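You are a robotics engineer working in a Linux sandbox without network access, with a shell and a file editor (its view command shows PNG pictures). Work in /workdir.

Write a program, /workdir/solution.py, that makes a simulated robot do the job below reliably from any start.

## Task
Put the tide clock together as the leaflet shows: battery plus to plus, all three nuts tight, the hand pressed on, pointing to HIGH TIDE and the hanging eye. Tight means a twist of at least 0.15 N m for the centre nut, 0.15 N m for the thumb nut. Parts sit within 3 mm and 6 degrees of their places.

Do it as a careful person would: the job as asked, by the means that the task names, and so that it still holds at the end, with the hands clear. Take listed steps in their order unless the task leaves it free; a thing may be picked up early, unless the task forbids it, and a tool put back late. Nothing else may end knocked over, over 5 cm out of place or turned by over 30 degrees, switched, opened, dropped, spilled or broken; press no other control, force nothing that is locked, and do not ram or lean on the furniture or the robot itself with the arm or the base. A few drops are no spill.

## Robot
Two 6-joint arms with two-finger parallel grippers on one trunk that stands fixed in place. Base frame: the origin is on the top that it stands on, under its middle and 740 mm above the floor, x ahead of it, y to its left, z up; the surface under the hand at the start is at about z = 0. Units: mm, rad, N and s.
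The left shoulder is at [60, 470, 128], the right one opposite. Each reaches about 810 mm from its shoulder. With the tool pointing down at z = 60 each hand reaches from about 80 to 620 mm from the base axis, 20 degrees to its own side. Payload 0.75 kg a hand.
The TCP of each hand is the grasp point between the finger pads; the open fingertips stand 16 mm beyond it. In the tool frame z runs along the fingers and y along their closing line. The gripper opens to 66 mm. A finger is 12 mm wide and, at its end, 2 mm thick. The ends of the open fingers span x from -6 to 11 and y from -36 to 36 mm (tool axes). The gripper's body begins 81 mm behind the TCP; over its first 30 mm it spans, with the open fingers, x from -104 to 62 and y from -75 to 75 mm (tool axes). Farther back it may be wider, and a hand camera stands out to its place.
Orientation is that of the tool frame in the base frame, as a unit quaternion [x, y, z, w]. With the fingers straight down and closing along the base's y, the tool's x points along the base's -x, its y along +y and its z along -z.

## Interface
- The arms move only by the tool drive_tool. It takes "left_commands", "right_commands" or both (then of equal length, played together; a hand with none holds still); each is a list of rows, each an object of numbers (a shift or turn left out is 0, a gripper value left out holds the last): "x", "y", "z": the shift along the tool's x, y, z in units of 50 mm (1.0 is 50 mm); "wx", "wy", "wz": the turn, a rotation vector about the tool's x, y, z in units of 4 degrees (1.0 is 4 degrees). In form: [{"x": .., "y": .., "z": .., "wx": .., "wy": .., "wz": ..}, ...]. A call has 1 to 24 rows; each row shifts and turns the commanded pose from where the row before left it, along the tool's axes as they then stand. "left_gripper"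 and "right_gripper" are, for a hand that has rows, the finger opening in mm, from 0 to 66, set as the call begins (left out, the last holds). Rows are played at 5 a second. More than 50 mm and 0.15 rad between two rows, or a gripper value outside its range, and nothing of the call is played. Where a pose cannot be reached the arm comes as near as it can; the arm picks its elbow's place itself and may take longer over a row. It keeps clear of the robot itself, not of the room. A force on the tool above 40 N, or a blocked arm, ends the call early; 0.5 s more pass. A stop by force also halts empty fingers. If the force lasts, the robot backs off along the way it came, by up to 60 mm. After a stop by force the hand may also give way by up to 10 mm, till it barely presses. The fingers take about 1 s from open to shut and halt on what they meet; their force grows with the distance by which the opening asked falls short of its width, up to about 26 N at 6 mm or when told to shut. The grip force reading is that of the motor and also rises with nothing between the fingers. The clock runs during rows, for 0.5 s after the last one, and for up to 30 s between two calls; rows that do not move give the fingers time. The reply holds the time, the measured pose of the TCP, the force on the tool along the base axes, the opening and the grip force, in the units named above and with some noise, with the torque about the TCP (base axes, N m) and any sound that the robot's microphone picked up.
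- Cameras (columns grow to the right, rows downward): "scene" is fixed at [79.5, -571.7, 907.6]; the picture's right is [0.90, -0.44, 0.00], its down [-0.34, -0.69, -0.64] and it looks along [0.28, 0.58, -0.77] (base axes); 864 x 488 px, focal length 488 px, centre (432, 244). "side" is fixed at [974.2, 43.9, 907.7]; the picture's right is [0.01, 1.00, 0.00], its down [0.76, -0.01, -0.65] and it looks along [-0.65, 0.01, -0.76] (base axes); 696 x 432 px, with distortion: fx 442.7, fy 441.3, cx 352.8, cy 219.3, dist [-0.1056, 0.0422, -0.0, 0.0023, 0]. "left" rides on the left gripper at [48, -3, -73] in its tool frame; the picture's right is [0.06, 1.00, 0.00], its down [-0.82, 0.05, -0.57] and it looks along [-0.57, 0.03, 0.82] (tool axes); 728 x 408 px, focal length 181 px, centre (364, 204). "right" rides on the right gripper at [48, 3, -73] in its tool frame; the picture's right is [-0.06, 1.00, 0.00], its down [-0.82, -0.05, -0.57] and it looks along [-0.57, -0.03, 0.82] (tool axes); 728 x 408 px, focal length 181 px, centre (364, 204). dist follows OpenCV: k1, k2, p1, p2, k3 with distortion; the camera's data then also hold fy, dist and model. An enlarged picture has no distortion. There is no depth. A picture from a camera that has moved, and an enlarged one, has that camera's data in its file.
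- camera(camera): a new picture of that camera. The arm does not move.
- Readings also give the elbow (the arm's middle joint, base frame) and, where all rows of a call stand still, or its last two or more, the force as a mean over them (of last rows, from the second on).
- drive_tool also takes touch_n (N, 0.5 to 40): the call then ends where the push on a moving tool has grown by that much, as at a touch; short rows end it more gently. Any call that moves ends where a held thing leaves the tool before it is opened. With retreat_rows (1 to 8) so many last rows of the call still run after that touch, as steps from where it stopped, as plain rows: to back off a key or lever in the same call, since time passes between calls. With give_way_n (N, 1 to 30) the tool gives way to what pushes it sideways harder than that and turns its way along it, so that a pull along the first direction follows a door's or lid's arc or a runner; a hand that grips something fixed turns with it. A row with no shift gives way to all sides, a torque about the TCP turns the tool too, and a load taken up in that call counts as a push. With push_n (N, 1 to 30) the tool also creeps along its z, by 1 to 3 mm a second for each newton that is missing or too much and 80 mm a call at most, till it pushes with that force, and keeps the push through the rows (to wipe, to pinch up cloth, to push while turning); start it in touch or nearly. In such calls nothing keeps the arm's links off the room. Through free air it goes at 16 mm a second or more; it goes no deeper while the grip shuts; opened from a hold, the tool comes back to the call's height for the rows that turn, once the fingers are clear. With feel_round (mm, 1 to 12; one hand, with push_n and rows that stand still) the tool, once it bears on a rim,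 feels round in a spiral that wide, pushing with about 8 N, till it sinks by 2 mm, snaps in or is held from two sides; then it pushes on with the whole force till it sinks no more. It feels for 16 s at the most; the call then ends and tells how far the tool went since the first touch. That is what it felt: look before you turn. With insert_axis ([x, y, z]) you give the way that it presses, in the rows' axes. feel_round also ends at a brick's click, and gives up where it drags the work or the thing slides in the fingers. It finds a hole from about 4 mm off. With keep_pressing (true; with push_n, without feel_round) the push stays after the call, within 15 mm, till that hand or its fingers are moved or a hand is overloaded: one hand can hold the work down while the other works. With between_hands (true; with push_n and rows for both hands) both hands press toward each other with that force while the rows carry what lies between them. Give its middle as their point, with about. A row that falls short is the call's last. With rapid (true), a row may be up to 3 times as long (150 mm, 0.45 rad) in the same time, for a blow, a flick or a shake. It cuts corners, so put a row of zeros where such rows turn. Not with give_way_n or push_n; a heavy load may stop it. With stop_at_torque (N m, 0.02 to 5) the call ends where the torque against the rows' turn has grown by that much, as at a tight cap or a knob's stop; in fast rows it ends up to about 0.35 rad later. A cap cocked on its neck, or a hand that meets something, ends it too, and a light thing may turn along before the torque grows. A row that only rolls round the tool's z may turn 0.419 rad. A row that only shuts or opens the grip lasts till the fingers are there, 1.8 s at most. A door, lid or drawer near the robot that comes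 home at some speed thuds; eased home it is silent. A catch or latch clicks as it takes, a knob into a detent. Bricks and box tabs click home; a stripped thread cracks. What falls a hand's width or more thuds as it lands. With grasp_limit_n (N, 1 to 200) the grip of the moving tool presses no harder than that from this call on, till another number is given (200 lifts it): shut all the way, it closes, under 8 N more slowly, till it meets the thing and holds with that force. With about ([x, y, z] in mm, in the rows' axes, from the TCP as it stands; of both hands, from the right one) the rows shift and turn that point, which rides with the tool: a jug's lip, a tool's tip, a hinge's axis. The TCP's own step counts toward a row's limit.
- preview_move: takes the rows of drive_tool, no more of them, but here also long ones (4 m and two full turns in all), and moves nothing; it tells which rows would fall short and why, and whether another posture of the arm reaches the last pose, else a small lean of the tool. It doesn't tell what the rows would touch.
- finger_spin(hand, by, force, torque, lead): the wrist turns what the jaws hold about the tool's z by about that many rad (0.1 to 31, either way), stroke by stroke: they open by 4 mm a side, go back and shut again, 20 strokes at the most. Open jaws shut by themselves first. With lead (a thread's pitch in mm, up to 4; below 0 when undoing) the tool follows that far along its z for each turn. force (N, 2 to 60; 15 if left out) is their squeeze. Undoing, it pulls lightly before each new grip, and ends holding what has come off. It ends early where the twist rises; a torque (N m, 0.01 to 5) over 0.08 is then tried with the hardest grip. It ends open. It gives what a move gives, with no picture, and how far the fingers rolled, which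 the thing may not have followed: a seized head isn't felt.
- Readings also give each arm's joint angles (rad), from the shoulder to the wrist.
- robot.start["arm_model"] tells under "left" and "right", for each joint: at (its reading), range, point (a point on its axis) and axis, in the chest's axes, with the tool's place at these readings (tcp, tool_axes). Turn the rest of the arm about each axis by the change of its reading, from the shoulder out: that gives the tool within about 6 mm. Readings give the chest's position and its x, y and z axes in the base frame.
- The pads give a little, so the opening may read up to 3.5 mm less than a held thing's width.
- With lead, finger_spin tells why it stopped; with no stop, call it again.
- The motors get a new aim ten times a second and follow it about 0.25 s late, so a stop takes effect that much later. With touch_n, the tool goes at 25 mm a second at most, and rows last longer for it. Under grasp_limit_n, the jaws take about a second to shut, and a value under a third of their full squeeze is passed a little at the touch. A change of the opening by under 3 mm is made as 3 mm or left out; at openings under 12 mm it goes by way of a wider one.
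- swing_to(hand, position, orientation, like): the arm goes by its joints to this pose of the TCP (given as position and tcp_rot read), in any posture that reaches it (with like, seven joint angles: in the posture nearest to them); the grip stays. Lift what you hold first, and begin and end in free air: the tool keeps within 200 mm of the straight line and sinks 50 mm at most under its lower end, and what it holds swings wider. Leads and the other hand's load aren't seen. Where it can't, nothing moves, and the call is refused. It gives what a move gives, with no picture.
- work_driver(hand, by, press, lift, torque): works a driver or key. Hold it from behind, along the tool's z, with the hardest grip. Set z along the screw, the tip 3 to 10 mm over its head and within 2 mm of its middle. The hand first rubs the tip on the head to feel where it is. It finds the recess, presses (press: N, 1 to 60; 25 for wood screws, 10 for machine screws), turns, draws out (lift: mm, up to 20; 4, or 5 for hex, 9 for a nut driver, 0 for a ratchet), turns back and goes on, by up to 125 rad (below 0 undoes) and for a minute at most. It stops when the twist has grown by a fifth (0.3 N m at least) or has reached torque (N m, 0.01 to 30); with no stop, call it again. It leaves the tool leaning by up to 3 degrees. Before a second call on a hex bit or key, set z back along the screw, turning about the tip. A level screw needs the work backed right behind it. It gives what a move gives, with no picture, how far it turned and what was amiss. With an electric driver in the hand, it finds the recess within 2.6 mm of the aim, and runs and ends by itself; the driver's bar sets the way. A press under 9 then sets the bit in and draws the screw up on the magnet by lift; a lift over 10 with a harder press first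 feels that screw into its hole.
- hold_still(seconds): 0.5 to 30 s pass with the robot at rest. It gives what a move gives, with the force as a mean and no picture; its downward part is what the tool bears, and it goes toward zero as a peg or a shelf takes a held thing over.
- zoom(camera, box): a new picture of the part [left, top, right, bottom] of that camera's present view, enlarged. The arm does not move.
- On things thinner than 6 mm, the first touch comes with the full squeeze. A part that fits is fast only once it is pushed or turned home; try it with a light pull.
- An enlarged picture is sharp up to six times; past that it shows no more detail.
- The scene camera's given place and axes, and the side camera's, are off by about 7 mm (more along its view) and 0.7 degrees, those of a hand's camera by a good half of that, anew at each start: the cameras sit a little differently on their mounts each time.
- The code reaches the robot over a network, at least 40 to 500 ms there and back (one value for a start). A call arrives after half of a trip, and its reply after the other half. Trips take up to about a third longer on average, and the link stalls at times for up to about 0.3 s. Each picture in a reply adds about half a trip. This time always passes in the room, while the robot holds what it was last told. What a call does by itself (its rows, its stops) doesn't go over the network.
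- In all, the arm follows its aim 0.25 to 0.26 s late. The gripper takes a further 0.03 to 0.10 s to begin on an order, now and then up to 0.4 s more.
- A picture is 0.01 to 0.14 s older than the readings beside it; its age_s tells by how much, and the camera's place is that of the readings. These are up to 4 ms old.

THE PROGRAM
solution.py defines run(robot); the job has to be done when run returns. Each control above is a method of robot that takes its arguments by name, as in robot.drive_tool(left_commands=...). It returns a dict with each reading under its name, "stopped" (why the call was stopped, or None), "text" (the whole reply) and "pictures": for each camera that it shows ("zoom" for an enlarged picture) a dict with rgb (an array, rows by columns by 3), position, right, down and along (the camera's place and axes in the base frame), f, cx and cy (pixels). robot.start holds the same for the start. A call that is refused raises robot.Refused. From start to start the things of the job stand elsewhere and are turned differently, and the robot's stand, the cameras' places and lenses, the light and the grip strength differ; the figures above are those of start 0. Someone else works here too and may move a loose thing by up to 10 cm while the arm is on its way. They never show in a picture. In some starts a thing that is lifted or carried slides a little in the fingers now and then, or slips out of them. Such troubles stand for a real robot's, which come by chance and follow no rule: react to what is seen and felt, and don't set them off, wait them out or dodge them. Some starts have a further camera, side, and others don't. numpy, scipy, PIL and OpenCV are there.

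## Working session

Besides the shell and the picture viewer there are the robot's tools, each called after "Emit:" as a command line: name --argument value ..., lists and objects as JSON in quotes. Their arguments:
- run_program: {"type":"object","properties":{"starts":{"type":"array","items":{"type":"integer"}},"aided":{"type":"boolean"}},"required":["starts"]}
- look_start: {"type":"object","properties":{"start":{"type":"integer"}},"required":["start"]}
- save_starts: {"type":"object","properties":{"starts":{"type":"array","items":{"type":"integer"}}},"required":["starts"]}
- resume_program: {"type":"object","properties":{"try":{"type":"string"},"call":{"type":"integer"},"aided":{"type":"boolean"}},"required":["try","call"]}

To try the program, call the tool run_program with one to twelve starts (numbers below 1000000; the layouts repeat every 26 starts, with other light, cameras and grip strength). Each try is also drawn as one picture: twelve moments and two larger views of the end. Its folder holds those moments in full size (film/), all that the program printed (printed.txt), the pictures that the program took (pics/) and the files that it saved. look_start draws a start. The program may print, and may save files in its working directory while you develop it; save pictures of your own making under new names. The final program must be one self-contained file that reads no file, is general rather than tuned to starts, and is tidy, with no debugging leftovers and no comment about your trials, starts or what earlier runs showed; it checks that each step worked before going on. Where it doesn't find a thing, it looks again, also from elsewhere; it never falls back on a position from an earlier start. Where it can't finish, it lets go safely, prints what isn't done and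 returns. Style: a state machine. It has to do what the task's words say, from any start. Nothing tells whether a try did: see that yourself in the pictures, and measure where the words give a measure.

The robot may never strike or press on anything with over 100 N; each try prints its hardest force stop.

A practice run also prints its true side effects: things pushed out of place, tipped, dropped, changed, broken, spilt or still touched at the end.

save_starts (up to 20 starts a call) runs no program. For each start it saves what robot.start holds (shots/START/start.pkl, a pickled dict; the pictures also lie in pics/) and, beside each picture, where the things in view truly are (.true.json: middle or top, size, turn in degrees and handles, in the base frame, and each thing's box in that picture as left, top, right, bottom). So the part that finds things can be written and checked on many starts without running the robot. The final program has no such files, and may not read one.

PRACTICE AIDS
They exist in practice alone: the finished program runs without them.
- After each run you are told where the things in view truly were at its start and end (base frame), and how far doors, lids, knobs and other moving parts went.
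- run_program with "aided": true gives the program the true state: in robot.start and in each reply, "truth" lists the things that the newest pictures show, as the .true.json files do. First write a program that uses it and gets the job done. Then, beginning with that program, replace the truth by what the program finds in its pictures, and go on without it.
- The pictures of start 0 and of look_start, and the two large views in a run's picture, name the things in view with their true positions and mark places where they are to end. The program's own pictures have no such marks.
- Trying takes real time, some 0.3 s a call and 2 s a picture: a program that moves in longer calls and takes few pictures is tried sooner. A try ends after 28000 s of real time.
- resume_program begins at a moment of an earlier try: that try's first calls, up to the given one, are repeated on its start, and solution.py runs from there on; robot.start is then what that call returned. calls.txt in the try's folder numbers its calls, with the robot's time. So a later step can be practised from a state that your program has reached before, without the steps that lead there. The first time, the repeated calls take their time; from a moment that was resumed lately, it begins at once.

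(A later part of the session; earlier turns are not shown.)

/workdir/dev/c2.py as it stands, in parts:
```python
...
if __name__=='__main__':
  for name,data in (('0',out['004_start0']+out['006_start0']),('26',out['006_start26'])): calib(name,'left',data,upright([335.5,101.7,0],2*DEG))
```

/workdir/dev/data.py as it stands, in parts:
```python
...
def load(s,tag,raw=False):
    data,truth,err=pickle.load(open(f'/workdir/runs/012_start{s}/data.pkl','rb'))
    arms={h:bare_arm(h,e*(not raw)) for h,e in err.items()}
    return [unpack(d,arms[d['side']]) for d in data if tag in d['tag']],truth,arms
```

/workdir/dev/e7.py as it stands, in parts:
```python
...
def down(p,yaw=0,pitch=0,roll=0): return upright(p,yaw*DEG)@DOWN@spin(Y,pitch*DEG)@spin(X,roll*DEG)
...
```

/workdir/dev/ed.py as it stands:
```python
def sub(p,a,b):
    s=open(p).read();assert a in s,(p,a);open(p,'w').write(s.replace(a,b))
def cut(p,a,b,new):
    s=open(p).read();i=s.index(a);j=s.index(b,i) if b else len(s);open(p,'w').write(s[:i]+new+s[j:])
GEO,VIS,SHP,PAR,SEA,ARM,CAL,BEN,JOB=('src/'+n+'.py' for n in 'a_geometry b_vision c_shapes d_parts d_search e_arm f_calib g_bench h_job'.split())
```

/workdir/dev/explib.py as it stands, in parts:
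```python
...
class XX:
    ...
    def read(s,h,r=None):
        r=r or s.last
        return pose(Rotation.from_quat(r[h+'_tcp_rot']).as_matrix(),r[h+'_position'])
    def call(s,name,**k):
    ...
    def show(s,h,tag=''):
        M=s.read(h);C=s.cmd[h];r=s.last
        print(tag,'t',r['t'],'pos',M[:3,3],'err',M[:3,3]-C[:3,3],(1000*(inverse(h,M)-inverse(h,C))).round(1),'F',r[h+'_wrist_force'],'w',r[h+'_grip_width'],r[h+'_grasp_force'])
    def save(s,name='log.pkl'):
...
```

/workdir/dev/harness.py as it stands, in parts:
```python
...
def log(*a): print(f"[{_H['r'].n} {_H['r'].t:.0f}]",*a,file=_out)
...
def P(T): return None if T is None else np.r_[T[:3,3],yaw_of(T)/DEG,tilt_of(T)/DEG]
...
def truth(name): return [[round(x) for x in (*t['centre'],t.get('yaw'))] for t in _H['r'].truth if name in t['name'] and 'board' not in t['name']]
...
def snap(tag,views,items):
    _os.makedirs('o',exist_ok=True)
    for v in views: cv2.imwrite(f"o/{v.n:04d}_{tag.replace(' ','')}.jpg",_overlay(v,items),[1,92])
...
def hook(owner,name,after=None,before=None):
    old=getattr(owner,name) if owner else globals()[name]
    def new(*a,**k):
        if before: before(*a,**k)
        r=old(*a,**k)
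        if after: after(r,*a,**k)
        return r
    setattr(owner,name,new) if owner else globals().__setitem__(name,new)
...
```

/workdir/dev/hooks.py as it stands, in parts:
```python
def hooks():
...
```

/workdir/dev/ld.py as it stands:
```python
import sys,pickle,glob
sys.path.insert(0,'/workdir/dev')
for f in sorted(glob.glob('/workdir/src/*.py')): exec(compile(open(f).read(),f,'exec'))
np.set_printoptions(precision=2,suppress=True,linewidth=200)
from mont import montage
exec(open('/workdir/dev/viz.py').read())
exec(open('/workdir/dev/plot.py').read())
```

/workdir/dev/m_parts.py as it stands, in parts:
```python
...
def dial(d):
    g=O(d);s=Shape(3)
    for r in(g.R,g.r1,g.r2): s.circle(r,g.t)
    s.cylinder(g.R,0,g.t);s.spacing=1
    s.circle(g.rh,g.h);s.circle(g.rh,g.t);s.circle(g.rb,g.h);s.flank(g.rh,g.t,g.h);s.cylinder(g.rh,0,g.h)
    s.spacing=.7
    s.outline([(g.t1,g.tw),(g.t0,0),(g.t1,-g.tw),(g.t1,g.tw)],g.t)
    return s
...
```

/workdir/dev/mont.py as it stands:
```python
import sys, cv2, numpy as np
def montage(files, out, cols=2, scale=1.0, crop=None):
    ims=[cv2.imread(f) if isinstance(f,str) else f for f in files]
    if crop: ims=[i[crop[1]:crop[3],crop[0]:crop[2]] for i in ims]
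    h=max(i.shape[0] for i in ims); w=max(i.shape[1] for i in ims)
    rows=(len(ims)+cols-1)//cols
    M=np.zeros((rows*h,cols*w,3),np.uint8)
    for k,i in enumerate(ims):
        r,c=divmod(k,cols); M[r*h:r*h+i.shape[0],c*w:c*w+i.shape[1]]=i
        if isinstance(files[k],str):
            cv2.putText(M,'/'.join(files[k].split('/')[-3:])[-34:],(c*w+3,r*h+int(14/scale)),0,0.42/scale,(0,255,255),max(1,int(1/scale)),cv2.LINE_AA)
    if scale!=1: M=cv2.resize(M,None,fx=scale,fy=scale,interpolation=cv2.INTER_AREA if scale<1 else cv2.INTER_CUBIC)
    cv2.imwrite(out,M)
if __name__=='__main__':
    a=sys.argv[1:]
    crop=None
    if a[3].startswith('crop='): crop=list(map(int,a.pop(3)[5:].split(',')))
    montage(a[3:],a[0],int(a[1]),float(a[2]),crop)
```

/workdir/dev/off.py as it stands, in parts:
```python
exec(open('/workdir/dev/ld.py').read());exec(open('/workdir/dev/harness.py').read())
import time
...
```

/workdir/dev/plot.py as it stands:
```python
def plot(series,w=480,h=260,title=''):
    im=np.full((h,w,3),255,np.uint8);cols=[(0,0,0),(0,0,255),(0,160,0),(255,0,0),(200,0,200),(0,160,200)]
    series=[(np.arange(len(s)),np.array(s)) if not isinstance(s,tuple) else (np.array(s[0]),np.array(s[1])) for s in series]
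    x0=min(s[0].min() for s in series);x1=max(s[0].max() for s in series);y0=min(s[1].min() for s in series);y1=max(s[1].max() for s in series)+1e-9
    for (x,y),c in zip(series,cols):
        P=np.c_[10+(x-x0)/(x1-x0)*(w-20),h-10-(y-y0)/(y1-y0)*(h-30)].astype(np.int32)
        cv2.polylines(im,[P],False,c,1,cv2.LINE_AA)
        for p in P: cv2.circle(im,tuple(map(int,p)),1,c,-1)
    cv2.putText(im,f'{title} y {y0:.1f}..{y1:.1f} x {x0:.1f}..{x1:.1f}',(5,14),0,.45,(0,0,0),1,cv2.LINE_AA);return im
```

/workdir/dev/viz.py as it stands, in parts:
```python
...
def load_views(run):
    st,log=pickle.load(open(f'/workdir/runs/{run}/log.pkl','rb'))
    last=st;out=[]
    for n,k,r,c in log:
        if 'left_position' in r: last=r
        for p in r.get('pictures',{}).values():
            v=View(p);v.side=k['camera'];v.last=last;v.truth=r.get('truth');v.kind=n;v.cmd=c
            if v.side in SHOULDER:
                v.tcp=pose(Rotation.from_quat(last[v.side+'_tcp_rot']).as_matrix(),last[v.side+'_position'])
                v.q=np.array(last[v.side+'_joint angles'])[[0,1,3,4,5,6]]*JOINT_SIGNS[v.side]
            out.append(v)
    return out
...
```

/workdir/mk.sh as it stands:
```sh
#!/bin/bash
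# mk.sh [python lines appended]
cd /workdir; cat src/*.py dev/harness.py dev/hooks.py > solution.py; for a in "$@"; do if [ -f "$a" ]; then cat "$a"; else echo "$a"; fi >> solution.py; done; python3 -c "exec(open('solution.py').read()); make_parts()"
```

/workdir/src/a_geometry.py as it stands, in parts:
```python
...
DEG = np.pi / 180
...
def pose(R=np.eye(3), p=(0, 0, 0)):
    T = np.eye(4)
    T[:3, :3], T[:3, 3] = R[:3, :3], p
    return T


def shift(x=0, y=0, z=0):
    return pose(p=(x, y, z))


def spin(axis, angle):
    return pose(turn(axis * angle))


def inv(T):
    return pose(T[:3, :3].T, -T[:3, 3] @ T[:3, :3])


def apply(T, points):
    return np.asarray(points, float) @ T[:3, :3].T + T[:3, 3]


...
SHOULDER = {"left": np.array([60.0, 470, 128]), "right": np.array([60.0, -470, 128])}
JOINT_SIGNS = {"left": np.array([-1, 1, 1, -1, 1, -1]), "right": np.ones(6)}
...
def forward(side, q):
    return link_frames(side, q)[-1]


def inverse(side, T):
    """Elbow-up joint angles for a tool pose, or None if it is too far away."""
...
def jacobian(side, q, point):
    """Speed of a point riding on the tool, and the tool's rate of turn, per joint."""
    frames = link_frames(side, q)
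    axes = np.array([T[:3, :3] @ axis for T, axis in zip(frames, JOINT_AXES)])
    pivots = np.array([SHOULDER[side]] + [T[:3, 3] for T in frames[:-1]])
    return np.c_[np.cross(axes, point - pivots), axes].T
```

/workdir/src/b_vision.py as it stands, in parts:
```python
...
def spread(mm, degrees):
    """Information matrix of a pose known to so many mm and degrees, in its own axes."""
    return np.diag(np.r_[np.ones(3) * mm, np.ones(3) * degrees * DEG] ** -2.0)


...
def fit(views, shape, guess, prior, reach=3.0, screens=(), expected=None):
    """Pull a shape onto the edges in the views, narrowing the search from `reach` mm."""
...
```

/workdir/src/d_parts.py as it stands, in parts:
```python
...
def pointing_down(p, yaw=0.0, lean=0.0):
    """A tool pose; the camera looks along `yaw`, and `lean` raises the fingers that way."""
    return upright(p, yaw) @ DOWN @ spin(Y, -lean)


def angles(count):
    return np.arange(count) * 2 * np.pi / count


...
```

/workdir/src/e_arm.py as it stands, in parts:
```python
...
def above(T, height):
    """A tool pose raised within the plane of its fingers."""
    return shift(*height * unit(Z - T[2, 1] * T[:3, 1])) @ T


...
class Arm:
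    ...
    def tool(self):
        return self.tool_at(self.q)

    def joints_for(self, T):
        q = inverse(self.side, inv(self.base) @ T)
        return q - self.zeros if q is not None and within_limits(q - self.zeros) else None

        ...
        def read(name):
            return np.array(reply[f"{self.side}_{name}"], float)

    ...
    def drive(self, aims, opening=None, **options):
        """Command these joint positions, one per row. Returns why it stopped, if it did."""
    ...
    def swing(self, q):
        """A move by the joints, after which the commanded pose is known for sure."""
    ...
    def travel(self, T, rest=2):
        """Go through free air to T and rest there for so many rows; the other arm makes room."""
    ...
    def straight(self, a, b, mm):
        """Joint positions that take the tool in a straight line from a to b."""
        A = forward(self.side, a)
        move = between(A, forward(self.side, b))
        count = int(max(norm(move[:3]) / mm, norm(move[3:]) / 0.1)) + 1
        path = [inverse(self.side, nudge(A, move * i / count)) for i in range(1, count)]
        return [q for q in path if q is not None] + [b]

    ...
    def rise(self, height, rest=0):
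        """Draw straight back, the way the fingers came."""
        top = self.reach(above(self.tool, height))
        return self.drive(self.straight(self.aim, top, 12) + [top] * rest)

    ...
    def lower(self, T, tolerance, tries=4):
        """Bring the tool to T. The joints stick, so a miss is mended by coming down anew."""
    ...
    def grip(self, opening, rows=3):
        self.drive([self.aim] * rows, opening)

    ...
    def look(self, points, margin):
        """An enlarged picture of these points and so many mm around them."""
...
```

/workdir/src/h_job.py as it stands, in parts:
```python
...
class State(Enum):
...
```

```bash
cd /workdir; cat > lg.sh <<'E'
#!/bin/bash
# lg.sh run pattern [from [to]]
grep -E "$2" /workdir/runs/$1/out.txt | sed 's/  */ /g; s/\[ /[/g; s/ \]/]/g' | awk -F'[][ ]' -v a=${3:-0} -v b=${4:-99999} '$2+0>=a && $2+0<=b || $1!=""' | cut -c1-${W:-220}
E
chmod +x lg.sh; for r in 015_start26 015_start3; do ./lg.sh $r "press|<|off|glance back|FASTEN|load cen|Error"; echo; done
```

```text
[90 215] glance back True 0.91 397 [0. -0.07 0.38 0. 0. -0.03]
[93 225] < drive_tool {'heard': 'snap'}
[93 225] press (25, 10) {} off [-0.05 -2.43 -5.53 -0.98 -0.55 -0.03] F [-4.6 7.7 28.3] w 12.7
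[93 225] ===== FASTEN battery cpu 41
[97 231] glance back True 0.87 564 [-0.12 0.06 0.14 0. 0. 0.01]
[102 237] inspect battery [311.09 101.91 29.13 -87.36 90.] marks [0.74 0.75] [[307, 100, 29, -88]] off [0.14 -0.34 -0.38 0. -0. 0.34]
[117 270] glance back True 0.77 368 [-0.46 -0.24 -0.05 0. 0. -0.01]
[120 280] press (4, 10) {} off [-0.77 0.58 0.08 0.2 0.27 0.05] F [0. 0.3 3.8] w 42.8
[120 280] ===== FASTEN movement cpu 45
[124 284] glance back True 0.78 372 [0.38 0.09 0.08 0. 0. 0.01]
[129 290] inspect movement [339.61 103.71 18.7 2.42 0.] marks [0.68 0.69] [[345, 102, 43, -88]] off [-0.21 0.47 0.16 0. 0. 0.12]
[144 318] glance back True 0.87 129 [0.22 -0.11 -0.03 0. 0. 0.3]
[149 336] press (4, 10) {} off [-0.25 0.72 8.89 -0.17 -0.02 0.06] F [0.7 -0.2 1.5] w 19.8
[150 353] < drive_tool {'the left went': [-0.5, 0.7, 0.1]}
[150 353] press (8,) {'seek': 3} off [-0.09 0.94 0.2 -0.98 -0.65 -0.7] F [6.8 -8.5 9.5] w 19.8
[150 353] ===== FASTEN dial cpu 50
[154 359] glance back True 0.91 318 [1.2 0.16 -0.1 0. 0. 1.75]
[159 364] inspect dial [341.28 104.04 38.16 1.55 0.] marks [0.93 0.93] [[338, 102, 44, -89]] off [0.07 0.67 0.24 0. 0. -2.8]
[172 395] load centre nut True change [-0.39 1.49 0.18 -0.62 0.26 0.] vs plan [-0.73 -0.09 -1.67 -0.48 -0.4 -0.22] w 20.2
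[174 398] load centre nut True change [0.04 -0. 0.04 0.07 -0.09 0.] vs plan [-0.7 -0.07 -1.71 -0.37 -0.36 -0.22] w 20.2
[195 455] load centre nut True change [1.11 0.04 0.31 0.07 -0.06 -0.] vs plan [1.01 0.02 -3.15 -0.07 0.09 0.12] w 20.2
[197 458] load centre nut True change [-0.12 0.01 -0.1 0.06 0.31 0.] vs plan [0.99 0.03 -3.04 -0. -0.21 0.12] w 20.2
[198 458] glance back True 0.9 184 [0.3 -0.15 -0.08 0. 0. 0.16]
[202 472] press (4, 10) {} off [0.34 -1.06 7.27 -0.54 -0.24 0.1] F [-1.7 1.4 15.5] w 20.5
[202 472] ===== FASTEN centrenut cpu 59

[91 240] glance back True 0.92 390 [-0.23 -0.22 0.05 0. 0. 0.01]
[94 251] < drive_tool {'heard': 'snap'}
[94 251] press (25, 10) {} off [0.04 -2.16 -5.44 -0.81 -0.67 -0.02] F [-7. 8.9 35.5] w 12.8
[94 251] ===== FASTEN battery cpu 41
[98 257] glance back True 0.86 558 [-0.75 0.45 -0.17 0. 0. -0.1]
[103 264] inspect battery [310.31 138.78 28.77 -95.46 90.] marks [0.75 0.75] [[300, 138, 29, -95]] off [0.48 -0.06 -0.12 0. 0. 0.22]
[142 358] glance back True 0.78 365 [0.23 0.35 0.08 0. 0. -0.02]
[145 370] press (4, 10) {} off [-0.2 -0.3 -0.2 -0.07 0.05 -0.05] F [-0.6 1.5 3.2] w 42.8
[145 370] ===== FASTEN movement cpu 60
[149 375] glance back True 0.77 364 [-0.47 -0.11 0. 0. 0. -0.02]
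[154 382] inspect movement [339.15 136.71 18.43 -5.83 0.] marks [0.56 0.56] [[338, 135, 43, -96]] off [0.62 0.49 0.47 0. 0. -0.11]
[169 414] glance back True 0.88 110 [0.28 -0.27 0.01 0. 0. 0.04]
[173 429] press (4, 10) {} off [0.02 -0.76 13.9 -0.17 -0.21 -0.02] F [0.8 0.5 1.3] w 19.1
[174 447] < drive_tool {'the left went': [0.2, 3.2, -1.0]}
[174 447] press (8,) {'seek': 3} off [0.53 1.85 -0.66 -0.51 -0.58 0.22] F [-1.3 1.4 2.3] w 18.5
[174 447] ===== FASTEN dial cpu 65
[178 453] glance back True 0.87 232 [1.51 1.83 0.03 0. 0. 0.55]
[183 459] inspect dial [340.23 138.58 38.08 -12.03 0.] marks [0.93 0.93] [[330, 138, 44, -102]] off [-0.27 0.89 0.57 0. 0. -6.91]
[195 486] load centre nut True change [-2.36 -0.96 0.11 -0.09 -0.39 -0.] vs plan [-3.03 -0.11 -1.04 -0.47 -0.02 -0.09] w 20.3
[197 490] load centre nut True change [-0.09 0.04 -0.99 1.42 -1.85 0.] vs plan [-3.86 -0.07 -0.04 -0.16 2.29 -0.1] w 20.2
[198 490] glance back True 0.88 185 [0. -0.28 -0.15 0. 0. -0.01]
[201 501] press (4, 10) {} off [0.33 -0.85 7.9 -0.46 -0.54 0.12] F [-1.3 2.1 15.6] w 20.2
[201 501] ===== FASTEN centrenut cpu 70
```

```bash
cd /workdir; cat >> dev/hooks.py <<'E'
    def rec(r,a,c,**k):
        if c=='drive_tool' and not a.adrift:
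            with open('stiff.txt','a') as f: print(int(a.side=='left'),*a.aim,*a.q,*a.force,*r[a.side+'_moment'],file=f)
    hook(Arm,'call',rec)
E
cat > dev/x1.py <<'E'
RESUME='/workdir/runs/015_start26/ck/202_FASTEN_centrenut.pkl'
def EXPERIMENT(job):
    b,p,a=job.bench,job.part,job.plan.arm;dial=b.parts[2];D=b.back.T@dial.seat;N=a.tool@p.in_hand
    def st(tag): log(tag,'tip',apply(inv(b.back.T)@a.tool,(0,0,16)),'q6',round(a.q[5],3),round(a.aim[5],3),'F',a.force,_H['r'].last[a.side+'_moment'],'w',a.opening,_H['r'].last[a.side+'_grasp_force'])
    def see():
        nonlocal D,N
        v=a.look(apply(D,(0,0,8)),48)
        f=max((fit([v],p.shape,shift(z=-dz)@N,spread(3,1)) for dz in (0,2,4)),key=lambda f:f.count);N=f.T
        g=max((fit([v],dial.shape,D@spin(Z,t*DEG),spread(3,(.5,.5,5)),3,[(p.shape,N,1)]) for t in range(-12,30,6)),key=lambda f:f.count);D=g.T
        snap('x',[v],[(p.shape,N),(dial.shape,D)]);log('   nut in dial',P(inv(D)@N),round(f.share,2),'dial',P(inv(b.back.T)@D),round(g.share,2),truth('nut')[:1],truth('dial'),truth('back'))
    def roll(to,step=.4,**k):
        g=a.aim.copy();g[5]=to;n=int(abs(to-a.aim[5])/step)+1
        return a.drive(list(np.linspace(a.aim,g,n+1)[1:])+[g],**k)
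    st('start');a.drive([a.aim]*3);st('still');see()
    roll(2.8);st('turned');see()
    a.held=None;a.grip(33);st('open');a.rise(40);a.swing(a.aim)
    T=max((b.back.T@pointing_down((0,0,53+16),y) for y in angles(36)),key=lambda T:-9 if a.joints_for(T) is None else a.joints_for(T)[5])
    T[:2,3]=D[:2,3];a.lower(T,(.7,.7,1.5));st('low')
    for i in range(8):
        roll(-2.8);st('unwound');a.grip(0,1);st('shut');r=roll(2.8,stop_at_torque=.15);st('turned');a.grip(33,1);see()
        if r: break
    job.state=State.END
E
./mk.sh dev/x1.py
```

```text
(no output)
```

Emit:
resume_program --try "015_start26" --call 202 --aided true

```text
start 26: the program ran to its end; ended at 562 s after 46 calls; force stops 0; side effects: none; picture: runs/016_start26/film.png
truly, at the start (base frame, mm): tide clock back middle [344.0, 102.0, 35.0], turned -88.0 degrees; clock movement middle [254.0, 509.0, 30.0], turned -166.0 degrees; tide dial middle [385.0, 340.0, 26.0], turned -90.0 degrees; porthole rim middle [360.0, -149.0, 27.0], turned -180.0 degrees; battery middle [348.0, 264.0, 15.0], turned 18.0 degrees; centre nut middle [357.0, -56.0, 14.0], turned 81.0 degrees; clock hand middle [527.0, 487.0, 6.0], turned -89.0 degrees; thumb nut middle [182.0, -159.0, 7.0], turned -150.0 degrees; thumb nut middle [198.0, -306.0, 15.0], turned 95.0 degrees; movement board middle [335.0, 360.0, 10.0], turned -90.0 degrees; porthole board middle [323.0, -188.0, 4.0], turned -93.0 degrees; tide clock leaflet middle [593.0, 115.0, 133.0], turned -86.0 degrees
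truly, at the end (base frame, mm): tide clock back middle [329.0, 106.0, 35.0], turned 68.0 degrees; clock movement middle [328.0, 107.0, 43.0], turned 67.0 degrees; tide dial middle [336.0, 104.0, 44.0], turned -128.0 degrees; porthole rim middle [360.0, -149.0, 27.0], turned -180.0 degrees; battery middle [363.0, 93.0, 29.0], turned 68.0 degrees; centre nut middle [336.0, 103.0, 55.0], turned -96.0 degrees; clock hand middle [527.0, 487.0, 6.0], turned -89.0 degrees; thumb nut middle [182.0, -159.0, 7.0], turned -150.0 degrees; thumb nut middle [198.0, -306.0, 15.0], turned 95.0 degrees; tide clock leaflet middle [593.0, 115.0, 133.0], turned -86.0 degrees; movement board middle [335.0, 360.0, 10.0], turned -90.0 degrees; porthole board middle [323.0, -188.0, 4.0], turned -93.0 degrees
calls 248 t 562 END centre nut
```

```bash
cd /workdir; r=$(ls -t runs | head -1); echo $r; ./lg.sh $r . | grep -v "grip"
```

```text
016_start26
[202 0] resume dq [0.16 0. -0.36 0.03 0.24 0.12]
[202 0] resume dq [-0.32 0.3 -0.27 -0.08 -0.07 -0.28]
[202 0] start tip [0.88 -1.88 55.84] q6 0.07 0.07 F [-1.4 2.5 14.9] [0.18, 0.12, -0.04] w 20.5 33.0
[203 473] still tip [0.88 -2.02 55.84] q6 0.07 0.07 F [-0.4 1. 15.4] [0.19, 0.11, -0.02] w 20.5 33.0
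[204 473] nut in dial [-0.25 -0.12 18.01 101.2 0.37] 0.81 dial [0.45 -0.17 38. 18.9 0.12] 0.92 [[338, 101, 62, 102]] [[339, 101, 44, -84]] [[346, 102, 35, -86]]
[205 476] turned tip [-1.37 -0.24 54.22] q6 2.8 2.8 F [-3.2 5. 10.3] [0.17, 0.01, -0.02] w 20.2 32.7
[206 476] nut in dial [-0.22 0.14 17.9 77.67 0.2] 0.8 dial [0.98 -1.26 38.18 42.43 0.36] 0.88 [[339, 100, 62, -54]] [[339, 100, 44, -85]] [[346, 101, 35, -86]]
[207 478] open tip [-1.26 -0.36 54.32] q6 2.799 2.8 F [0.9 -1.7 0.1] [0.09, 0.07, 0.03] w 33.4 0.0
[210 484] descend left [-0.69 -0.82 -2.24 0.23 -0.19 0.24] F [-0.4 -0.4 2.4] None
[211 487] descend left [1.07 -0.26 -0.44 0.11 -0.14 -0.27] F [0.6 -0.7 1.2] None
[212 491] descend left [-0.29 -1.16 1.06 -0.05 -0.38 -0.01] F [1.6 -0.3 1.8] None
[213 494] descend left [-1.83 -1.08 3.57 0. -0.46 0.1] F [1.7 -1.1 0.8] None
[213 494] low tip [0.18 0.83 49.43] q6 2.87 2.863 F [1.7 -1.1 0.8] [0.11, 0.08, 0.04] w 33.4 0.1
[214 498] unwound tip [-0.9 0.33 48.71] q6 -2.796 -2.8 F [-0.3 0.2 0.5] [-0.02, 0.05, 0.01] w 33.4 0.0
[215 499] shut tip [-0.91 0.23 48.61] q6 -2.796 -2.8 F [-0.6 0.7 0.2] [0.04, 0.02, -0.01] w 18.9 32.8
[216 503] turned tip [-0.57 0.1 48.42] q6 2.792 2.8 F [1.2 -1.4 1.7] [0.06, 0.03, 0.05] w 18.9 32.8
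[218 504] nut in dial [-0.17 0.6 16.66 86.75 0.05] 0.66 dial [0.09 -0.35 38.27 33.35 0.13] 0.94 [[338, 101, 60, -8]] [[338, 101, 44, -52]] [[345, 102, 35, -87]]
[219 508] unwound tip [-0.66 0.93 48.12] q6 -2.798 -2.8 F [-0.8 0.9 -0.7] [-0.09, -0.02, 0.01] w 32.9 0.0
[220 509] shut tip [-1. 0.66 48.11] q6 -2.796 -2.8 F [-1.7 0.8 -0.2] [0.0, -0.01, -0.02] w 18.6 33.6
[221 512] turned tip [-0.14 0.79 47.73] q6 2.797 2.8 F [-0.6 1.2 -0.4] [-0.02, -0.02, 0.02] w 18.6 32.7
[223 513] nut in dial [-0.42 0.6 15.49 93.86 0.17] 0.67 dial [0.34 0.2 38.17 26.24 0.02] 0.84 [[338, 102, 59, 37]] [[338, 102, 44, -8]] [[345, 102, 35, -87]]
[224 517] unwound tip [-0.25 0.72 48.02] q6 -2.794 -2.8 F [1.1 0.1 1.2] [-0.02, 0.01, -0.03] w 32.7 0.1
[225 518] shut tip [-0.6 0.64 47.91] q6 -2.793 -2.8 F [0.4 -1.8 1.] [0.02, -0.01, 0.04] w 20.2 32.7
[226 522] turned tip [-0.48 0.63 47.62] q6 2.795 2.8 F [-2. 2.1 0.2] [-0.09, -0.05, 0.07] w 20.2 32.7
[228 523] nut in dial [0.21 -0.29 14.44 94.22 0.25] 0.74 dial [-0.84 0.5 38.05 25.88 0.01] 0.85 [[338, 102, 58, 81]] [[337, 102, 44, 44]] [[345, 102, 35, -87]]
[229 527] unwound tip [-0.4 0.63 47.71] q6 -2.793 -2.8 F [-0.9 2.1 -1.1] [-0.05, 0.01, 0.01] w 33.1 0.0
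[230 528] shut tip [-0.52 0.44 47.71] q6 -2.793 -2.8 F [-0.9 2. -0.3] [-0.01, -0.05, 0.01] w 20.2 33.0
[231 531] turned tip [-0.39 0.52 47.22] q6 2.797 2.8 F [1.3 -1.4 0.4] [0.1, 0.03, 0.03] w 20.2 33.5
[233 532] nut in dial [0.11 -0.35 13.25 81.63 0.24] 0.67 dial [-0.88 0.43 38.03 38.47 0.05] 0.84 [[338, 102, 57, 126]] [[337, 102, 44, 89]] [[345, 102, 35, -87]]
[234 536] unwound tip [-1.34 0.2 46.9] q6 -2.791 -2.8 F [-0.4 1.2 -0.8] [-0.1, -0.08, -0.02] w 33.1 0.0
[235 537] shut tip [-1.17 0.71 46.92] q6 -2.798 -2.8 F [-1.7 1.6 0.8] [-0.18, -0.08, 0.01] w 20.2 32.7
[236 541] turned tip [-0.87 0.69 46.92] q6 2.797 2.8 F [-1.2 1. -0.2] [-0.01, 0.02, 0.07] w 20.2 32.9
[238 542] nut in dial [0.16 -0.45 12.32 71.97 0.06] 0.79 dial [-1.02 0.58 37.98 48.13 0.02] 0.87 [[338, 102, 56, 172]] [[337, 102, 44, 134]] [[345, 102, 35, -88]]
[239 545] unwound tip [-1.29 0.85 46.01] q6 -2.795 -2.8 F [-2.4 2.8 -0.1] [-0.1, -0.1, -0.01] w 33.1 0.1
[240 546] shut tip [-1.11 0.5 46.01] q6 -2.794 -2.8 F [1.5 -1.9 3.4] [0.1, 0.15, 0.0] w 20.2 33.5
[241 550] turned tip [-0.88 0.81 46.12] q6 2.794 2.8 F [-1.6 1.6 -0.2] [-0.09, 0.0, 0.02] w 20.2 32.8
[243 551] nut in dial [-0.03 -0.19 10.98 73.28 0.35] 0.78 dial [-0.92 0.99 38.3 46.82 0.02] 0.84 [[337, 102, 55, -144]] [[337, 102, 44, 179]] [[345, 102, 35, -88]]
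[244 555] unwound tip [-1.07 1.14 46.02] q6 -2.794 -2.8 F [-2.5 2.4 -0.5] [-0.09, -0.11, -0.02] w 33.1 0.1
[245 556] shut tip [-0.9 0.58 46.02] q6 -2.794 -2.8 F [1.2 -1.4 2.3] [0.11, 0.07, 0.04] w 20.2 33.2
[246 561] < drive_tool {'stopped': 'stopped in row 15 (left hand): the torque grew by the amount asked'}
[246 561] turned tip [-0.83 1.34 46.23] q6 2.781 2.781 F [-1.7 2.1 -0.5] [-0.1, -0.14, 0.07] w 20.2 32.8
[248 562] nut in dial [0.24 -0.19 10.63 87.48 0.49] 0.71 dial [-1.82 2.49 38.09 32.62 0.02] 0.85 [[336, 103, 55, -96]] [[336, 104, 44, -128]] [[329, 106, 35, 68]]
```

```bash
cd /workdir
cat > dev/x1.py <<'E'
RESUME='/workdir/runs/015_start26/ck/202_FASTEN_centrenut.pkl'
def EXPERIMENT(job):
    b,p,a=job.bench,job.part,job.plan.arm;dial=b.parts[2];D=b.back.T@dial.seat;N=a.tool@p.in_hand
    def st(tag): log(tag,'tip',apply(inv(b.back.T)@a.tool,(0,0,16)),'q6',round(a.q[5],3),'lag',round((a.aim[5]-a.q[5])*1e3,1),'F',a.force,_H['r'].last[a.side+'_moment'],'w',a.opening)
    def see():
        v=a.look(apply(D,(0,0,8)),80);log('  ',truth('centre nut')[:1],truth('dial'),truth('back'))
    def roll(to,step=.4,rest=1,**k):
        g=a.aim.copy();g[5]=to;n=int(abs(to-a.aim[5])/step)+1
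        return a.drive(list(np.linspace(a.aim,g,n+1)[1:])+[g]*rest,**k)
    roll(2.8);a.held=None;a.grip(33);a.rise(40);a.swing(a.aim)
    def go(z):
        T=min((b.back.T@pointing_down((0,0,z+16),y) for y in angles(36)),key=lambda T:9 if a.joints_for(T) is None else abs(a.joints_for(T)[5]+2.8))
        T[:2,3]=D[:2,3];roll(-2.8);a.lower(T,(1,1,1.2));st('low')
    for i in range(7):
        if i in (0,3,5): go(56-.4*i)
        roll(-2.8);a.grip(0,1);r=roll(2.8 if i<6 else -1.5);st('turned');a.grip(33,1);see()
    go(55);a.grip(0,1);st('shut')
    g=inverse(a.side,shift(z=-14)@forward(a.side,a.aim));a.drive(a.straight(a.aim,g,4)+[g]*3);st('pressed')
    for i in range(12):
        roll(a.aim[5]+.3,.1,3);st('t');see()
    g=inverse(a.side,shift(z=-8)@forward(a.side,a.aim));a.drive(a.straight(a.aim,g,4)+[g]*3);st('pressed')
    for i in range(4):
        roll(a.aim[5]+.3,.1,3);st('t');see()
    job.state=State.END
E
./mk.sh dev/x1.py
```

```text
(no output)
```

Emit:
resume_program --try "015_start26" --call 202 --aided true

```text
start 26: the program ran to its end; ended at 602 s after 83 calls; force stops 0; side effects: clock nut is still touched; picture: runs/017_start26/film.png
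truly, at the start (base frame, mm): tide clock back middle [344.0, 102.0, 35.0], turned -88.0 degrees; clock movement middle [254.0, 509.0, 30.0], turned -166.0 degrees; tide dial middle [385.0, 340.0, 26.0], turned -90.0 degrees; porthole rim middle [360.0, -149.0, 27.0], turned -180.0 degrees; battery middle [348.0, 264.0, 15.0], turned 18.0 degrees; centre nut middle [357.0, -56.0, 14.0], turned 81.0 degrees; clock hand middle [527.0, 487.0, 6.0], turned -89.0 degrees; thumb nut middle [182.0, -159.0, 7.0], turned -150.0 degrees; thumb nut middle [198.0, -306.0, 15.0], turned 95.0 degrees; movement board middle [335.0, 360.0, 10.0], turned -90.0 degrees; porthole board middle [323.0, -188.0, 4.0], turned -93.0 degrees; tide clock leaflet middle [593.0, 115.0, 133.0], turned -86.0 degrees
truly, at the end (base frame, mm): tide clock back middle [349.0, 102.0, 35.0], turned -87.0 degrees; clock movement middle [351.0, 91.0, 50.0], turned -87.0 degrees; tide dial middle [342.0, 91.0, 50.0], turned -85.0 degrees; porthole rim middle [360.0, -149.0, 27.0], turned -180.0 degrees; battery middle [312.0, 100.0, 29.0], turned -87.0 degrees; centre nut middle [343.0, 86.0, 60.0], turned 105.0 degrees; clock hand middle [527.0, 487.0, 6.0], turned -89.0 degrees; thumb nut middle [182.0, -159.0, 7.0], turned -150.0 degrees; thumb nut middle [198.0, -306.0, 15.0], turned 95.0 degrees; tide clock leaflet middle [593.0, 115.0, 133.0], turned -86.0 degrees; porthole board middle [323.0, -188.0, 4.0], turned -93.0 degrees; movement board middle [335.0, 360.0, 10.0], turned -90.0 degrees
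calls 285 t 602 END centre nut
```

```bash
cd /workdir; r=$(ls -t runs | head -1); echo $r; ./lg.sh $r . | grep -v "grip\|resume\|descend" | awk '/\[\[/{sub(/^\[[0-9 ]*\]/,"");printf "%s",$0;next}{printf "\n%s",$0}'; cat > dev/t_k.py <<'E'
exec(open('/workdir/dev/ld.py').read())
D=np.concatenate([np.loadtxt(f,ndmin=2) for r in sys.argv[1:] for f in glob.glob(f'runs/{r}*/stiff.txt')])
dq=D[:,7:13]-D[:,1:7];tau=np.array([(jacobian('left',d[7:13],forward('left',d[7:13])[:3,3])*np.repeat([1e-3,1],3)[:,None]).T@d[13:] for d in D])
for j in range(6):
    k,c=np.polyfit(dq[:,j],tau[:,j],1);print(j,round(k,1),round(c,3),'res',round(np.std(tau[:,j]-k*dq[:,j]-c),3),'range',dq[:,j].min().round(4),dq[:,j].max().round(4))
E
python3 dev/t_k.py 016 017
```

```text
017_start26

[209 489] low tip [0.79 -0.24 55.44] q6 -2.718 lag 0.1 F [0.2 -0.6 2.5] [0.16, 0.03, 0.0] w 33.4
[212 495] turned tip [0.47 -0.35 53.24] q6 2.796 lag 3.6 F [2.1 -3.4 5.2] [0.18, 0.05, 0.03] w 20.2 [[338, 101, 60, -10]] [[338, 101, 44, -85]] [[346, 101, 35, -86]]
[217 505] turned tip [-1.29 0.27 52.21] q6 2.796 lag 4.1 F [-2.9 2. 0.4] [-0.03, -0.1, 0.04] w 20.2 [[338, 101, 59, 37]] [[338, 101, 44, -85]] [[346, 101, 35, -86]]
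[222 514] turned tip [-1.25 0.7 50.82] q6 2.795 lag 4.5 F [0.8 -1.4 1.5] [0.1, 0.12, 0.04] w 20.2 [[337, 102, 58, 82]] [[338, 102, 44, -85]] [[345, 102, 35, -86]]
[226 523] low tip [-0.37 1.11 54.92] q6 -2.712 lag -7.3 F [-0.3 -1. 1.] [0.09, 0.05, 0.0] w 33.4
[229 528] turned tip [-0.66 0.29 53.52] q6 2.793 lag 6.8 F [0. -1.3 1.2] [-0.08, -0.02, 0.03] w 20.2 [[337, 102, 57, 126]] [[338, 102, 44, -85]] [[345, 102, 35, -86]]
[234 537] turned tip [-0.92 0.24 52.71] q6 2.796 lag 3.6 F [-0.8 0.7 0.8] [-0.06, -0.03, -0.02] w 20.2 [[337, 102, 56, 171]] [[338, 102, 44, -85]] [[345, 102, 35, -87]]
[238 546] low tip [0.47 0.64 53.33] q6 -2.714 lag -5.9 F [1.9 -1.6 0.8] [0.1, 0.06, -0.01] w 33.4
[241 551] turned tip [0.17 -0.08 52.82] q6 2.792 lag 7.9 F [1.6 -0.6 0.3] [-0.01, -0.02, 0.04] w 20.2 [[337, 102, 55, -145]] [[338, 102, 44, -86]] [[345, 102, 35, -87]]
[246 558] turned tip [-1.55 -0.17 52.2] q6 -1.508 lag 8.4 F [-2.2 1.6 4.5] [-0.06, -0.14, 0.03] w 20.2 [[338, 102, 55, 145]] [[338, 101, 44, -85]] [[345, 102, 35, -87]]
[250 566] low tip [0.93 0.26 55.63] q6 -2.718 lag -1.4 F [0.4 -0.5 2.2] [0.12, 0.06, -0.03] w 33.4
[251 567] shut tip [-0.26 -0.29 55.31] q6 -2.718 lag -1.7 F [-1. 1.1 4.] [0.0, -0.13, -0.01] w 21.9
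[252 569] pressed tip [0.17 -2.86 50.92] q6 -2.717 lag -2.0 F [-0.4 1. 16.5] [0.17, 0.1, 0.02] w 20.2
[253 570] t tip [-0.85 -3.22 50.41] q6 -2.426 lag 7.1 F [-1.5 0.3 14.] [0.09, 0.16, 0.08] w 20.2 [[338, 102, 55, 114]] [[338, 102, 44, -86]] [[345, 102, 35, -87]]
[255 572] t tip [-2.23 -3.13 49.69] q6 -2.133 lag 13.9 F [-4.8 2.2 12.3] [-0.01, 0.05, 0.23] w 20.2 [[338, 102, 55, 99]] [[338, 102, 44, -86]] [[345, 102, 35, -87]]
[257 574] t tip [-8.08 -7.26 49.29] q6 -1.822 lag 3.0 F [-7.1 -2.4 10.1] [0.1, 0.04, 0.05] w 14.5 [[338, 102, 55, 98]] [[338, 103, 44, -86]] [[346, 102, 35, -87]]
[259 576] < drive_tool {'stopped': 'stopped in row 4 (left hand): the held thing left the tool'}
[259 576] t tip [-9.74 -9.99 49.97] q6 -1.554 lag 0.0 F [0.8 -0.5 3.9] [0.13, 0.06, 0.01] w 0.0 [[340, 103, 55, 103]] [[340, 103, 44, -86]] [[347, 103, 35, -87]]
[261 578] t tip [-10.7 -10.43 50.06] q6 -1.264 lag 9.5 F [-0.9 1.5 0.5] [0.15, 0.03, 0.03] w 0.0 [[340, 103, 55, 103]] [[340, 103, 44, -86]] [[347, 103, 35, -87]]
[263 580] t tip [-11.11 -10.59 50.26] q6 -0.97 lag 15.7 F [-3.9 2.3 0.5] [-0.09, -0.05, 0.02] w 0.0 [[340, 103, 55, 103]] [[340, 103, 44, -86]] [[347, 103, 35, -87]]
[265 582] t tip [-10.62 -10.64 50.26] q6 -0.66 lag 5.5 F [1.2 -1.1 0.7] [0.13, 0.04, 0.03] w 0.0 [[340, 103, 55, 103]] [[340, 103, 44, -86]] [[347, 103, 35, -87]]
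[267 584] t tip [-10.17 -10.57 50.07] q6 -0.366 lag 11.9 F [0.8 -1.1 0.3] [0.09, 0.03, -0.04] w 0.0 [[340, 103, 55, 103]] [[340, 103, 44, -86]] [[347, 103, 35, -87]]
[269 586] t tip [-9.93 -9.86 50.07] q6 -0.06 lag 5.4 F [-0.2 0.7 0.2] [0.01, -0.03, 0.01] w 0.0 [[340, 103, 55, 103]] [[340, 103, 44, -86]] [[347, 103, 35, -87]]
[271 588] t tip [-10.97 -10.63 49.95] q6 0.242 lag 3.5 F [-1.8 -0.8 1.7] [0.04, -0.01, 0.03] w 0.0 [[340, 103, 55, 103]] [[340, 103, 44, -86]] [[347, 103, 35, -87]]
[273 590] t tip [-14.25 -11.25 50.02] q6 0.531 lag 15.0 F [-3.8 1.8 2.6] [-0.1, -0.03, 0.08] w 0.0 [[340, 102, 55, 103]] [[340, 102, 44, -86]] [[347, 103, 35, -87]]
[275 592] t tip [-15.71 -11.81 50.49] q6 0.826 lag 20.2 F [-4. 1. 3.8] [0.01, 0.04, 0.1] w 0.0 [[341, 100, 55, 103]] [[341, 101, 44, -86]] [[349, 103, 35, -87]]
[277 594] pressed tip [-15.4 -12.31 50.5] q6 0.826 lag 21.3 F [-7.1 4.2 15.2] [0.36, 0.04, 0.11] w 0.0
[278 596] t tip [-18.02 -13.17 51.68] q6 1.126 lag 20.8 F [-9.7 4.7 10.1] [0.02, 0.0, 0.13] w 0.0 [[342, 97, 57, 103]] [[342, 99, 46, -85]] [[349, 102, 35, -87]]
[280 598] t tip [-19.73 -14.4 52.65] q6 1.432 lag 14.9 F [-10. 3.5 11.] [0.17, -0.02, 0.04] w 0.0 [[342, 93, 58, 104]] [[342, 96, 48, -85]] [[349, 102, 35, -87]]
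[282 600] t tip [-20.34 -15.84 53.34] q6 1.735 lag 12.2 F [-9.8 2.9 7.6] [-0.04, -0.03, 0.05] w 0.0 [[342, 89, 60, 104]] [[342, 93, 49, -85]] [[349, 102, 35, -87]]
[284 602] t tip [-19.8 -15.8 53.16] q6 2.04 lag 7.3 F [-7.8 -0.4 11.2] [0.14, -0.04, -0.03] w 0.0 [[343, 86, 60, 105]] [[342, 91, 50, -85]] [[349, 102, 35, -87]]0 125.3 -0.192 res 0.322 range -0.015 0.0042
1 59.7 -1.494 res 1.397 range -0.0033 0.0477
2 13.6 -0.341 res 1.015 range -0.0145 0.0592
3 43.0 -0.017 res 0.156 range -0.0191 0.0076
4 1.4 0.104 res 0.324 range -0.0996 0.0233
5 -0.0 -0.011 res 0.037 range -5.6591 5.5974
```

```bash
cd /workdir; python3 - <<'E'
exec(open('dev/ed.py').read())
cut('dev/hooks.py',"    def rec(",None,'''    def rec(r,a,*x,**k):
        if not a.adrift:
            with open('stiff.txt','a') as f: print(int(a.side=='left'),*a.aim,*a.q,*a.force,*_H['r'].last[a.side+'_moment'],file=f)
    hook(Arm,'drive',rec)
''')
E
cat > dev/x2.py <<'E'
RESUME='/workdir/runs/015_start26/ck/202_FASTEN_centrenut.pkl'
def EXPERIMENT(job):
    b,p,a=job.bench,job.part,job.plan.arm;rng=np.random.default_rng(0)
    a.held=None;a.grip(33);a.rise(80);a.grip(0)
    for spot,yaw,lean in (((170,120,0),0,0),((150,60,0),-1.3,.4),((150,230,0),-2,0)):
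        T=pointing_down(np.add(spot,(0,0,18)),yaw,lean);a.travel(above(T,60));a.lower(T,(3,3,3));A=forward('left',a.aim)
        for i in range(14):
            d=rng.uniform(6,26);g=inverse('left',shift(*rng.uniform(-.25,.25,2)*d,-d)@A@spin(Z,rng.uniform(-.1,.1)));a.drive([g]*4)
            log('tip',apply(a.tool,(3,0,16)),'F',a.force)
        a.rise(90)
    job.state=State.END
E
./mk.sh dev/x2.py
```

```text
(no output)
```

Emit:
resume_program --try "015_start26" --call 202

```text
start 26: the program ran to its end; ended at 538 s after 40 calls; force stops 6, the hardest at 50 N; side effects: none; picture: runs/018_start26/film.png
truly, at the start (base frame, mm): tide clock back middle [344.0, 102.0, 35.0], turned -88.0 degrees; clock movement middle [254.0, 509.0, 30.0], turned -166.0 degrees; tide dial middle [385.0, 340.0, 26.0], turned -90.0 degrees; porthole rim middle [360.0, -149.0, 27.0], turned -180.0 degrees; battery middle [348.0, 264.0, 15.0], turned 18.0 degrees; centre nut middle [357.0, -56.0, 14.0], turned 81.0 degrees; clock hand middle [527.0, 487.0, 6.0], turned -89.0 degrees; thumb nut middle [182.0, -159.0, 7.0], turned -150.0 degrees; thumb nut middle [198.0, -306.0, 15.0], turned 95.0 degrees; movement board middle [335.0, 360.0, 10.0], turned -90.0 degrees; porthole board middle [323.0, -188.0, 4.0], turned -93.0 degrees; tide clock leaflet middle [593.0, 115.0, 133.0], turned -86.0 degrees
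truly, at the end (base frame, mm): tide clock back middle [346.0, 102.0, 35.0], turned -86.0 degrees; clock movement middle [347.0, 102.0, 43.0], turned -86.0 degrees; tide dial middle [339.0, 101.0, 44.0], turned -84.0 degrees; porthole rim middle [360.0, -149.0, 27.0], turned -180.0 degrees; centre nut middle [338.0, 101.0, 62.0], turned 102.0 degrees; clock hand middle [527.0, 487.0, 6.0], turned -89.0 degrees; thumb nut middle [182.0, -159.0, 7.0], turned -150.0 degrees; thumb nut middle [198.0, -306.0, 15.0], turned 95.0 degrees; porthole board middle [323.0, -188.0, 4.0], turned -93.0 degrees; movement board middle [335.0, 360.0, 10.0], turned -90.0 degrees; tide clock leaflet middle [593.0, 115.0, 133.0], turned -86.0 degrees
orm(-.1,.1)));a.drive([g]*4)
                                                                                                             ~~~~~~~^^^^^^^
  File "solution.py", line 1631, in new
    r=old(*a,**k)
  File "solution.py", line 1002, in drive
    reply = self.call("drive_tool", **{f"{self.side}_commands": rows[first:first + 24]}, **options)
  File "solution.py", line 1631, in new
    r=old(*a,**k)
  File "solution.py", line 922, in call
    raise Trouble(f"{control} was refused: {refusal}")
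<run_path>.Trouble: drive_tool was refused: row 1 steps farther than a row can; nothing moved

calls 242 t 538 FASTEN centre nut
```

```bash
cd /workdir; r=$(ls -t runs | head -1); echo $r; python3 dev/t_k.py $r;  ./lg.sh $r tip | head -14
```

```text
018_start26
0 0.8 0.051 res 0.139 range 0.0001 0.0044
1 23.6 -0.891 res 0.247 range -0.0008 0.0411
2 29.3 -0.835 res 0.434 range -0.0074 0.0014
3 -8.7 0.014 res 0.023 range -0.005 0.0029
4 5.7 -0.316 res 0.374 range 0.0041 0.0099
5 -0.3 0.014 res 0.025 range -0.0015 0.0079
[210 490] tip [167.37 119.6 -0.01] F [0.6 0.8 0.1]
[211 491] tip [167.14 117.8 0.41] F [-1.3 2.8 -0.7]
[212 492] tip [167.62 117.57 0.32] F [-4.3 7.2 23.1]
[213 494] tip [167.68 116.03 0.42] F [-0.8 0.8 -0.9]
[214 495] tip [167.35 115.34 0.41] F [-0.3 -0.5 3.2]
[215 496] tip [166.37 117.62 0.5] F [0.8 -1.4 3.4]
[216 497] tip [165.91 116.4 0.4] F [-0.6 2.5 29.8]
[217 499] tip [166.86 116.71 0.43] F [-4.4 10.8 28.5]
[218 500] tip [167.18 117.63 0.31] F [-0.5 1.4 6.5]
[219 502] tip [167.14 117.26 0.22] F [-4.3 3.6 21.1]
[220 503] tip [167.14 117.03 0.32] F [-1. 6.1 23.1]
[221 504] tip [166.67 116.61 0.39] F [-6.2 11.5 17.7]
[222 506] tip [167.44 117.24 0.3] F [-1.7 0.2 3.7]
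[223 507] tip [167.4 116.8 0.4] F [-1.2 4. 4.9]
```

```bash
cd /workdir; cat dev/explib.py | head -30; cat > dev/t_k2.py <<'E'
exec(open('/workdir/dev/ld.py').read())
for run in ('007_start1','007_start2','007_start3','007_start4','006_start26'):
    st,log=pickle.load(open(f'/workdir/runs/{run}/log.pkl','rb'));dq=[];tau=[]
    for n,k,r,c in log:
        if n!='drive_tool' or r['stopped']: continue
        for h in SHOULDER:
            T=pose(Rotation.from_quat(r[h+'_tcp_rot']).as_matrix(),r[h+'_position']);q=np.array(r[h+'_joint angles'])[[0,1,3,4,5,6]]*JOINT_SIGNS[h]
            if h+'_commands' not in k: continue
            aim=inverse(h,c[h])
            if aim is None or np.abs(aim-q).max()>.06: continue
            dq.append(q-aim);tau.append((jacobian(h,q,T[:3,3])*np.repeat([1e-3,1],3)[:,None]).T@np.r_[r[h+'_wrist_force'],r[h+'_moment']])
    dq=np.array(dq);tau=np.array(tau);o=[]
    for j in range(6):
        k,c=np.polyfit(dq[:,j],tau[:,j],1);o.append(f"{k:.1f} {c:.2f} ({np.std(tau[:,j]-k*dq[:,j]-c):.2f}/{np.std(tau[:,j]):.2f})")
    print(run,len(dq),' | '.join(o))
E
python3 dev/t_k2.py
```

```text
import pickle, time
np.set_printoptions(precision=2,suppress=True,linewidth=200)
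def down(p,yaw=0,pitch=0,roll=0): return upright(p,yaw*DEG)@DOWN@spin(Y,pitch*DEG)@spin(X,roll*DEG)
class XX:
    def __init__(s,robot):
        s.r=robot;s.last=robot.start;s.log=[]
        s.cmd={h:s.read(h) for h in('left','right')}
    def read(s,h,r=None):
        r=r or s.last
        return pose(Rotation.from_quat(r[h+'_tcp_rot']).as_matrix(),r[h+'_position'])
    def call(s,name,**k):
        r=getattr(s.r,name)(**k)
        if 'left_position' in r: s.last=r
        s.log.append((name,k,r,{h:s.cmd[h].copy() for h in s.cmd}))
        return r
    def play(s,h,Ts,wait=0,grip=None,**k):
        rows=[];A=s.cmd[h]
        for T in Ts:
            d=between(A,T);A=T
            rows.append(dict(zip(('x','y','z','wx','wy','wz'),map(float,np.r_[d[:3]/50,d[3:]/DEG/4]))))
        rows+=[{'x':0.}]*wait
        if grip is not None: k[h+'_gripper']=grip
        s.cmd[h]=A.copy()
        for i in range(0,len(rows),24):
            r=s.call('drive_tool',**{h+'_commands':rows[i:i+24]},**k)
            if r['stopped']: print('STOP',r['stopped']);break
        return r
    def go(s,h,T,step=35,ang=0.13,**k):
        a,b=inverse(h,s.cmd[h]),inverse(h,T)
        if not within_limits(b): print('unreachable',T[:3,3],b);return None
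007_start1 44 -39.7 -0.02 (0.38/0.42) | -2.1 0.22 (0.45/0.45) | 100.6 0.09 (0.89/1.24) | 2.3 -0.03 (0.18/0.18) | 51.8 0.22 (0.81/0.86) | 1.1 -0.00 (0.02/0.02)
007_start2 44 3.5 0.03 (0.40/0.40) | 2.4 0.13 (0.52/0.52) | 71.6 -0.16 (0.81/1.16) | 3.1 -0.01 (0.16/0.16) | -52.4 0.21 (0.64/0.73) | 0.3 0.00 (0.03/0.03)
007_start3 44 3.3 0.08 (0.36/0.36) | 3.8 0.19 (0.48/0.49) | 146.7 -0.11 (0.65/1.21) | 1.9 0.03 (0.19/0.20) | 11.2 0.10 (0.79/0.80) | -0.5 -0.00 (0.02/0.02)
007_start4 44 5.8 -0.03 (0.41/0.41) | 8.3 0.16 (0.50/0.51) | 97.2 0.42 (0.89/1.24) | -2.3 -0.03 (0.17/0.17) | 26.3 0.16 (0.78/0.79) | 0.3 -0.00 (0.03/0.03)
006_start26 36 -0.9 0.10 (0.16/0.16) | 0.9 0.20 (0.51/0.51) | 25.9 -0.28 (0.94/1.08) | -0.4 0.02 (0.09/0.09) | -10.3 0.05 (0.65/0.66) | -0.2 -0.00 (0.02/0.02)
```

```bash
cd /workdir; sed -i 's/d=rng.uniform(6,26)/d=rng.uniform(5,18)/; s/a.drive(\[g\]\*4)/a.drive([inverse("left",shift(z=-2)@A)]*2+a.straight(inverse("left",A),g,5)+[g]*3)/; s/uniform(-.25,.25,2)/uniform(-.35,.35,2)/; s/uniform(-.1,.1)/uniform(-.0,.0)/; s/((150,230,0),-2,0)/((200,10,0),-2,0)/' dev/x2.py; ./mk.sh dev/x2.py
```

```text
(no output)
```

Emit:
resume_program --try "015_start26" --call 202

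```text
start 26: the program ran to its end; ended at 605 s after 59 calls; force stops 3, the hardest at 51 N; side effects: none; picture: runs/019_start26/film.png
truly, at the start (base frame, mm): tide clock back middle [344.0, 102.0, 35.0], turned -88.0 degrees; clock movement middle [254.0, 509.0, 30.0], turned -166.0 degrees; tide dial middle [385.0, 340.0, 26.0], turned -90.0 degrees; porthole rim middle [360.0, -149.0, 27.0], turned -180.0 degrees; battery middle [348.0, 264.0, 15.0], turned 18.0 degrees; centre nut middle [357.0, -56.0, 14.0], turned 81.0 degrees; clock hand middle [527.0, 487.0, 6.0], turned -89.0 degrees; thumb nut middle [182.0, -159.0, 7.0], turned -150.0 degrees; thumb nut middle [198.0, -306.0, 15.0], turned 95.0 degrees; movement board middle [335.0, 360.0, 10.0], turned -90.0 degrees; porthole board middle [323.0, -188.0, 4.0], turned -93.0 degrees; tide clock leaflet middle [593.0, 115.0, 133.0], turned -86.0 degrees
truly, at the end (base frame, mm): tide clock back middle [346.0, 102.0, 35.0], turned -86.0 degrees; clock movement middle [347.0, 102.0, 43.0], turned -86.0 degrees; tide dial middle [339.0, 101.0, 44.0], turned -84.0 degrees; porthole rim middle [360.0, -149.0, 27.0], turned -180.0 degrees; centre nut middle [338.0, 101.0, 62.0], turned 102.0 degrees; clock hand middle [527.0, 487.0, 6.0], turned -89.0 degrees; thumb nut middle [182.0, -159.0, 7.0], turned -150.0 degrees; thumb nut middle [198.0, -306.0, 15.0], turned 95.0 degrees; porthole board middle [323.0, -188.0, 4.0], turned -93.0 degrees; movement board middle [335.0, 360.0, 10.0], turned -90.0 degrees; tide clock leaflet middle [593.0, 115.0, 133.0], turned -86.0 degrees
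calls 261 t 604 END centre nut
```

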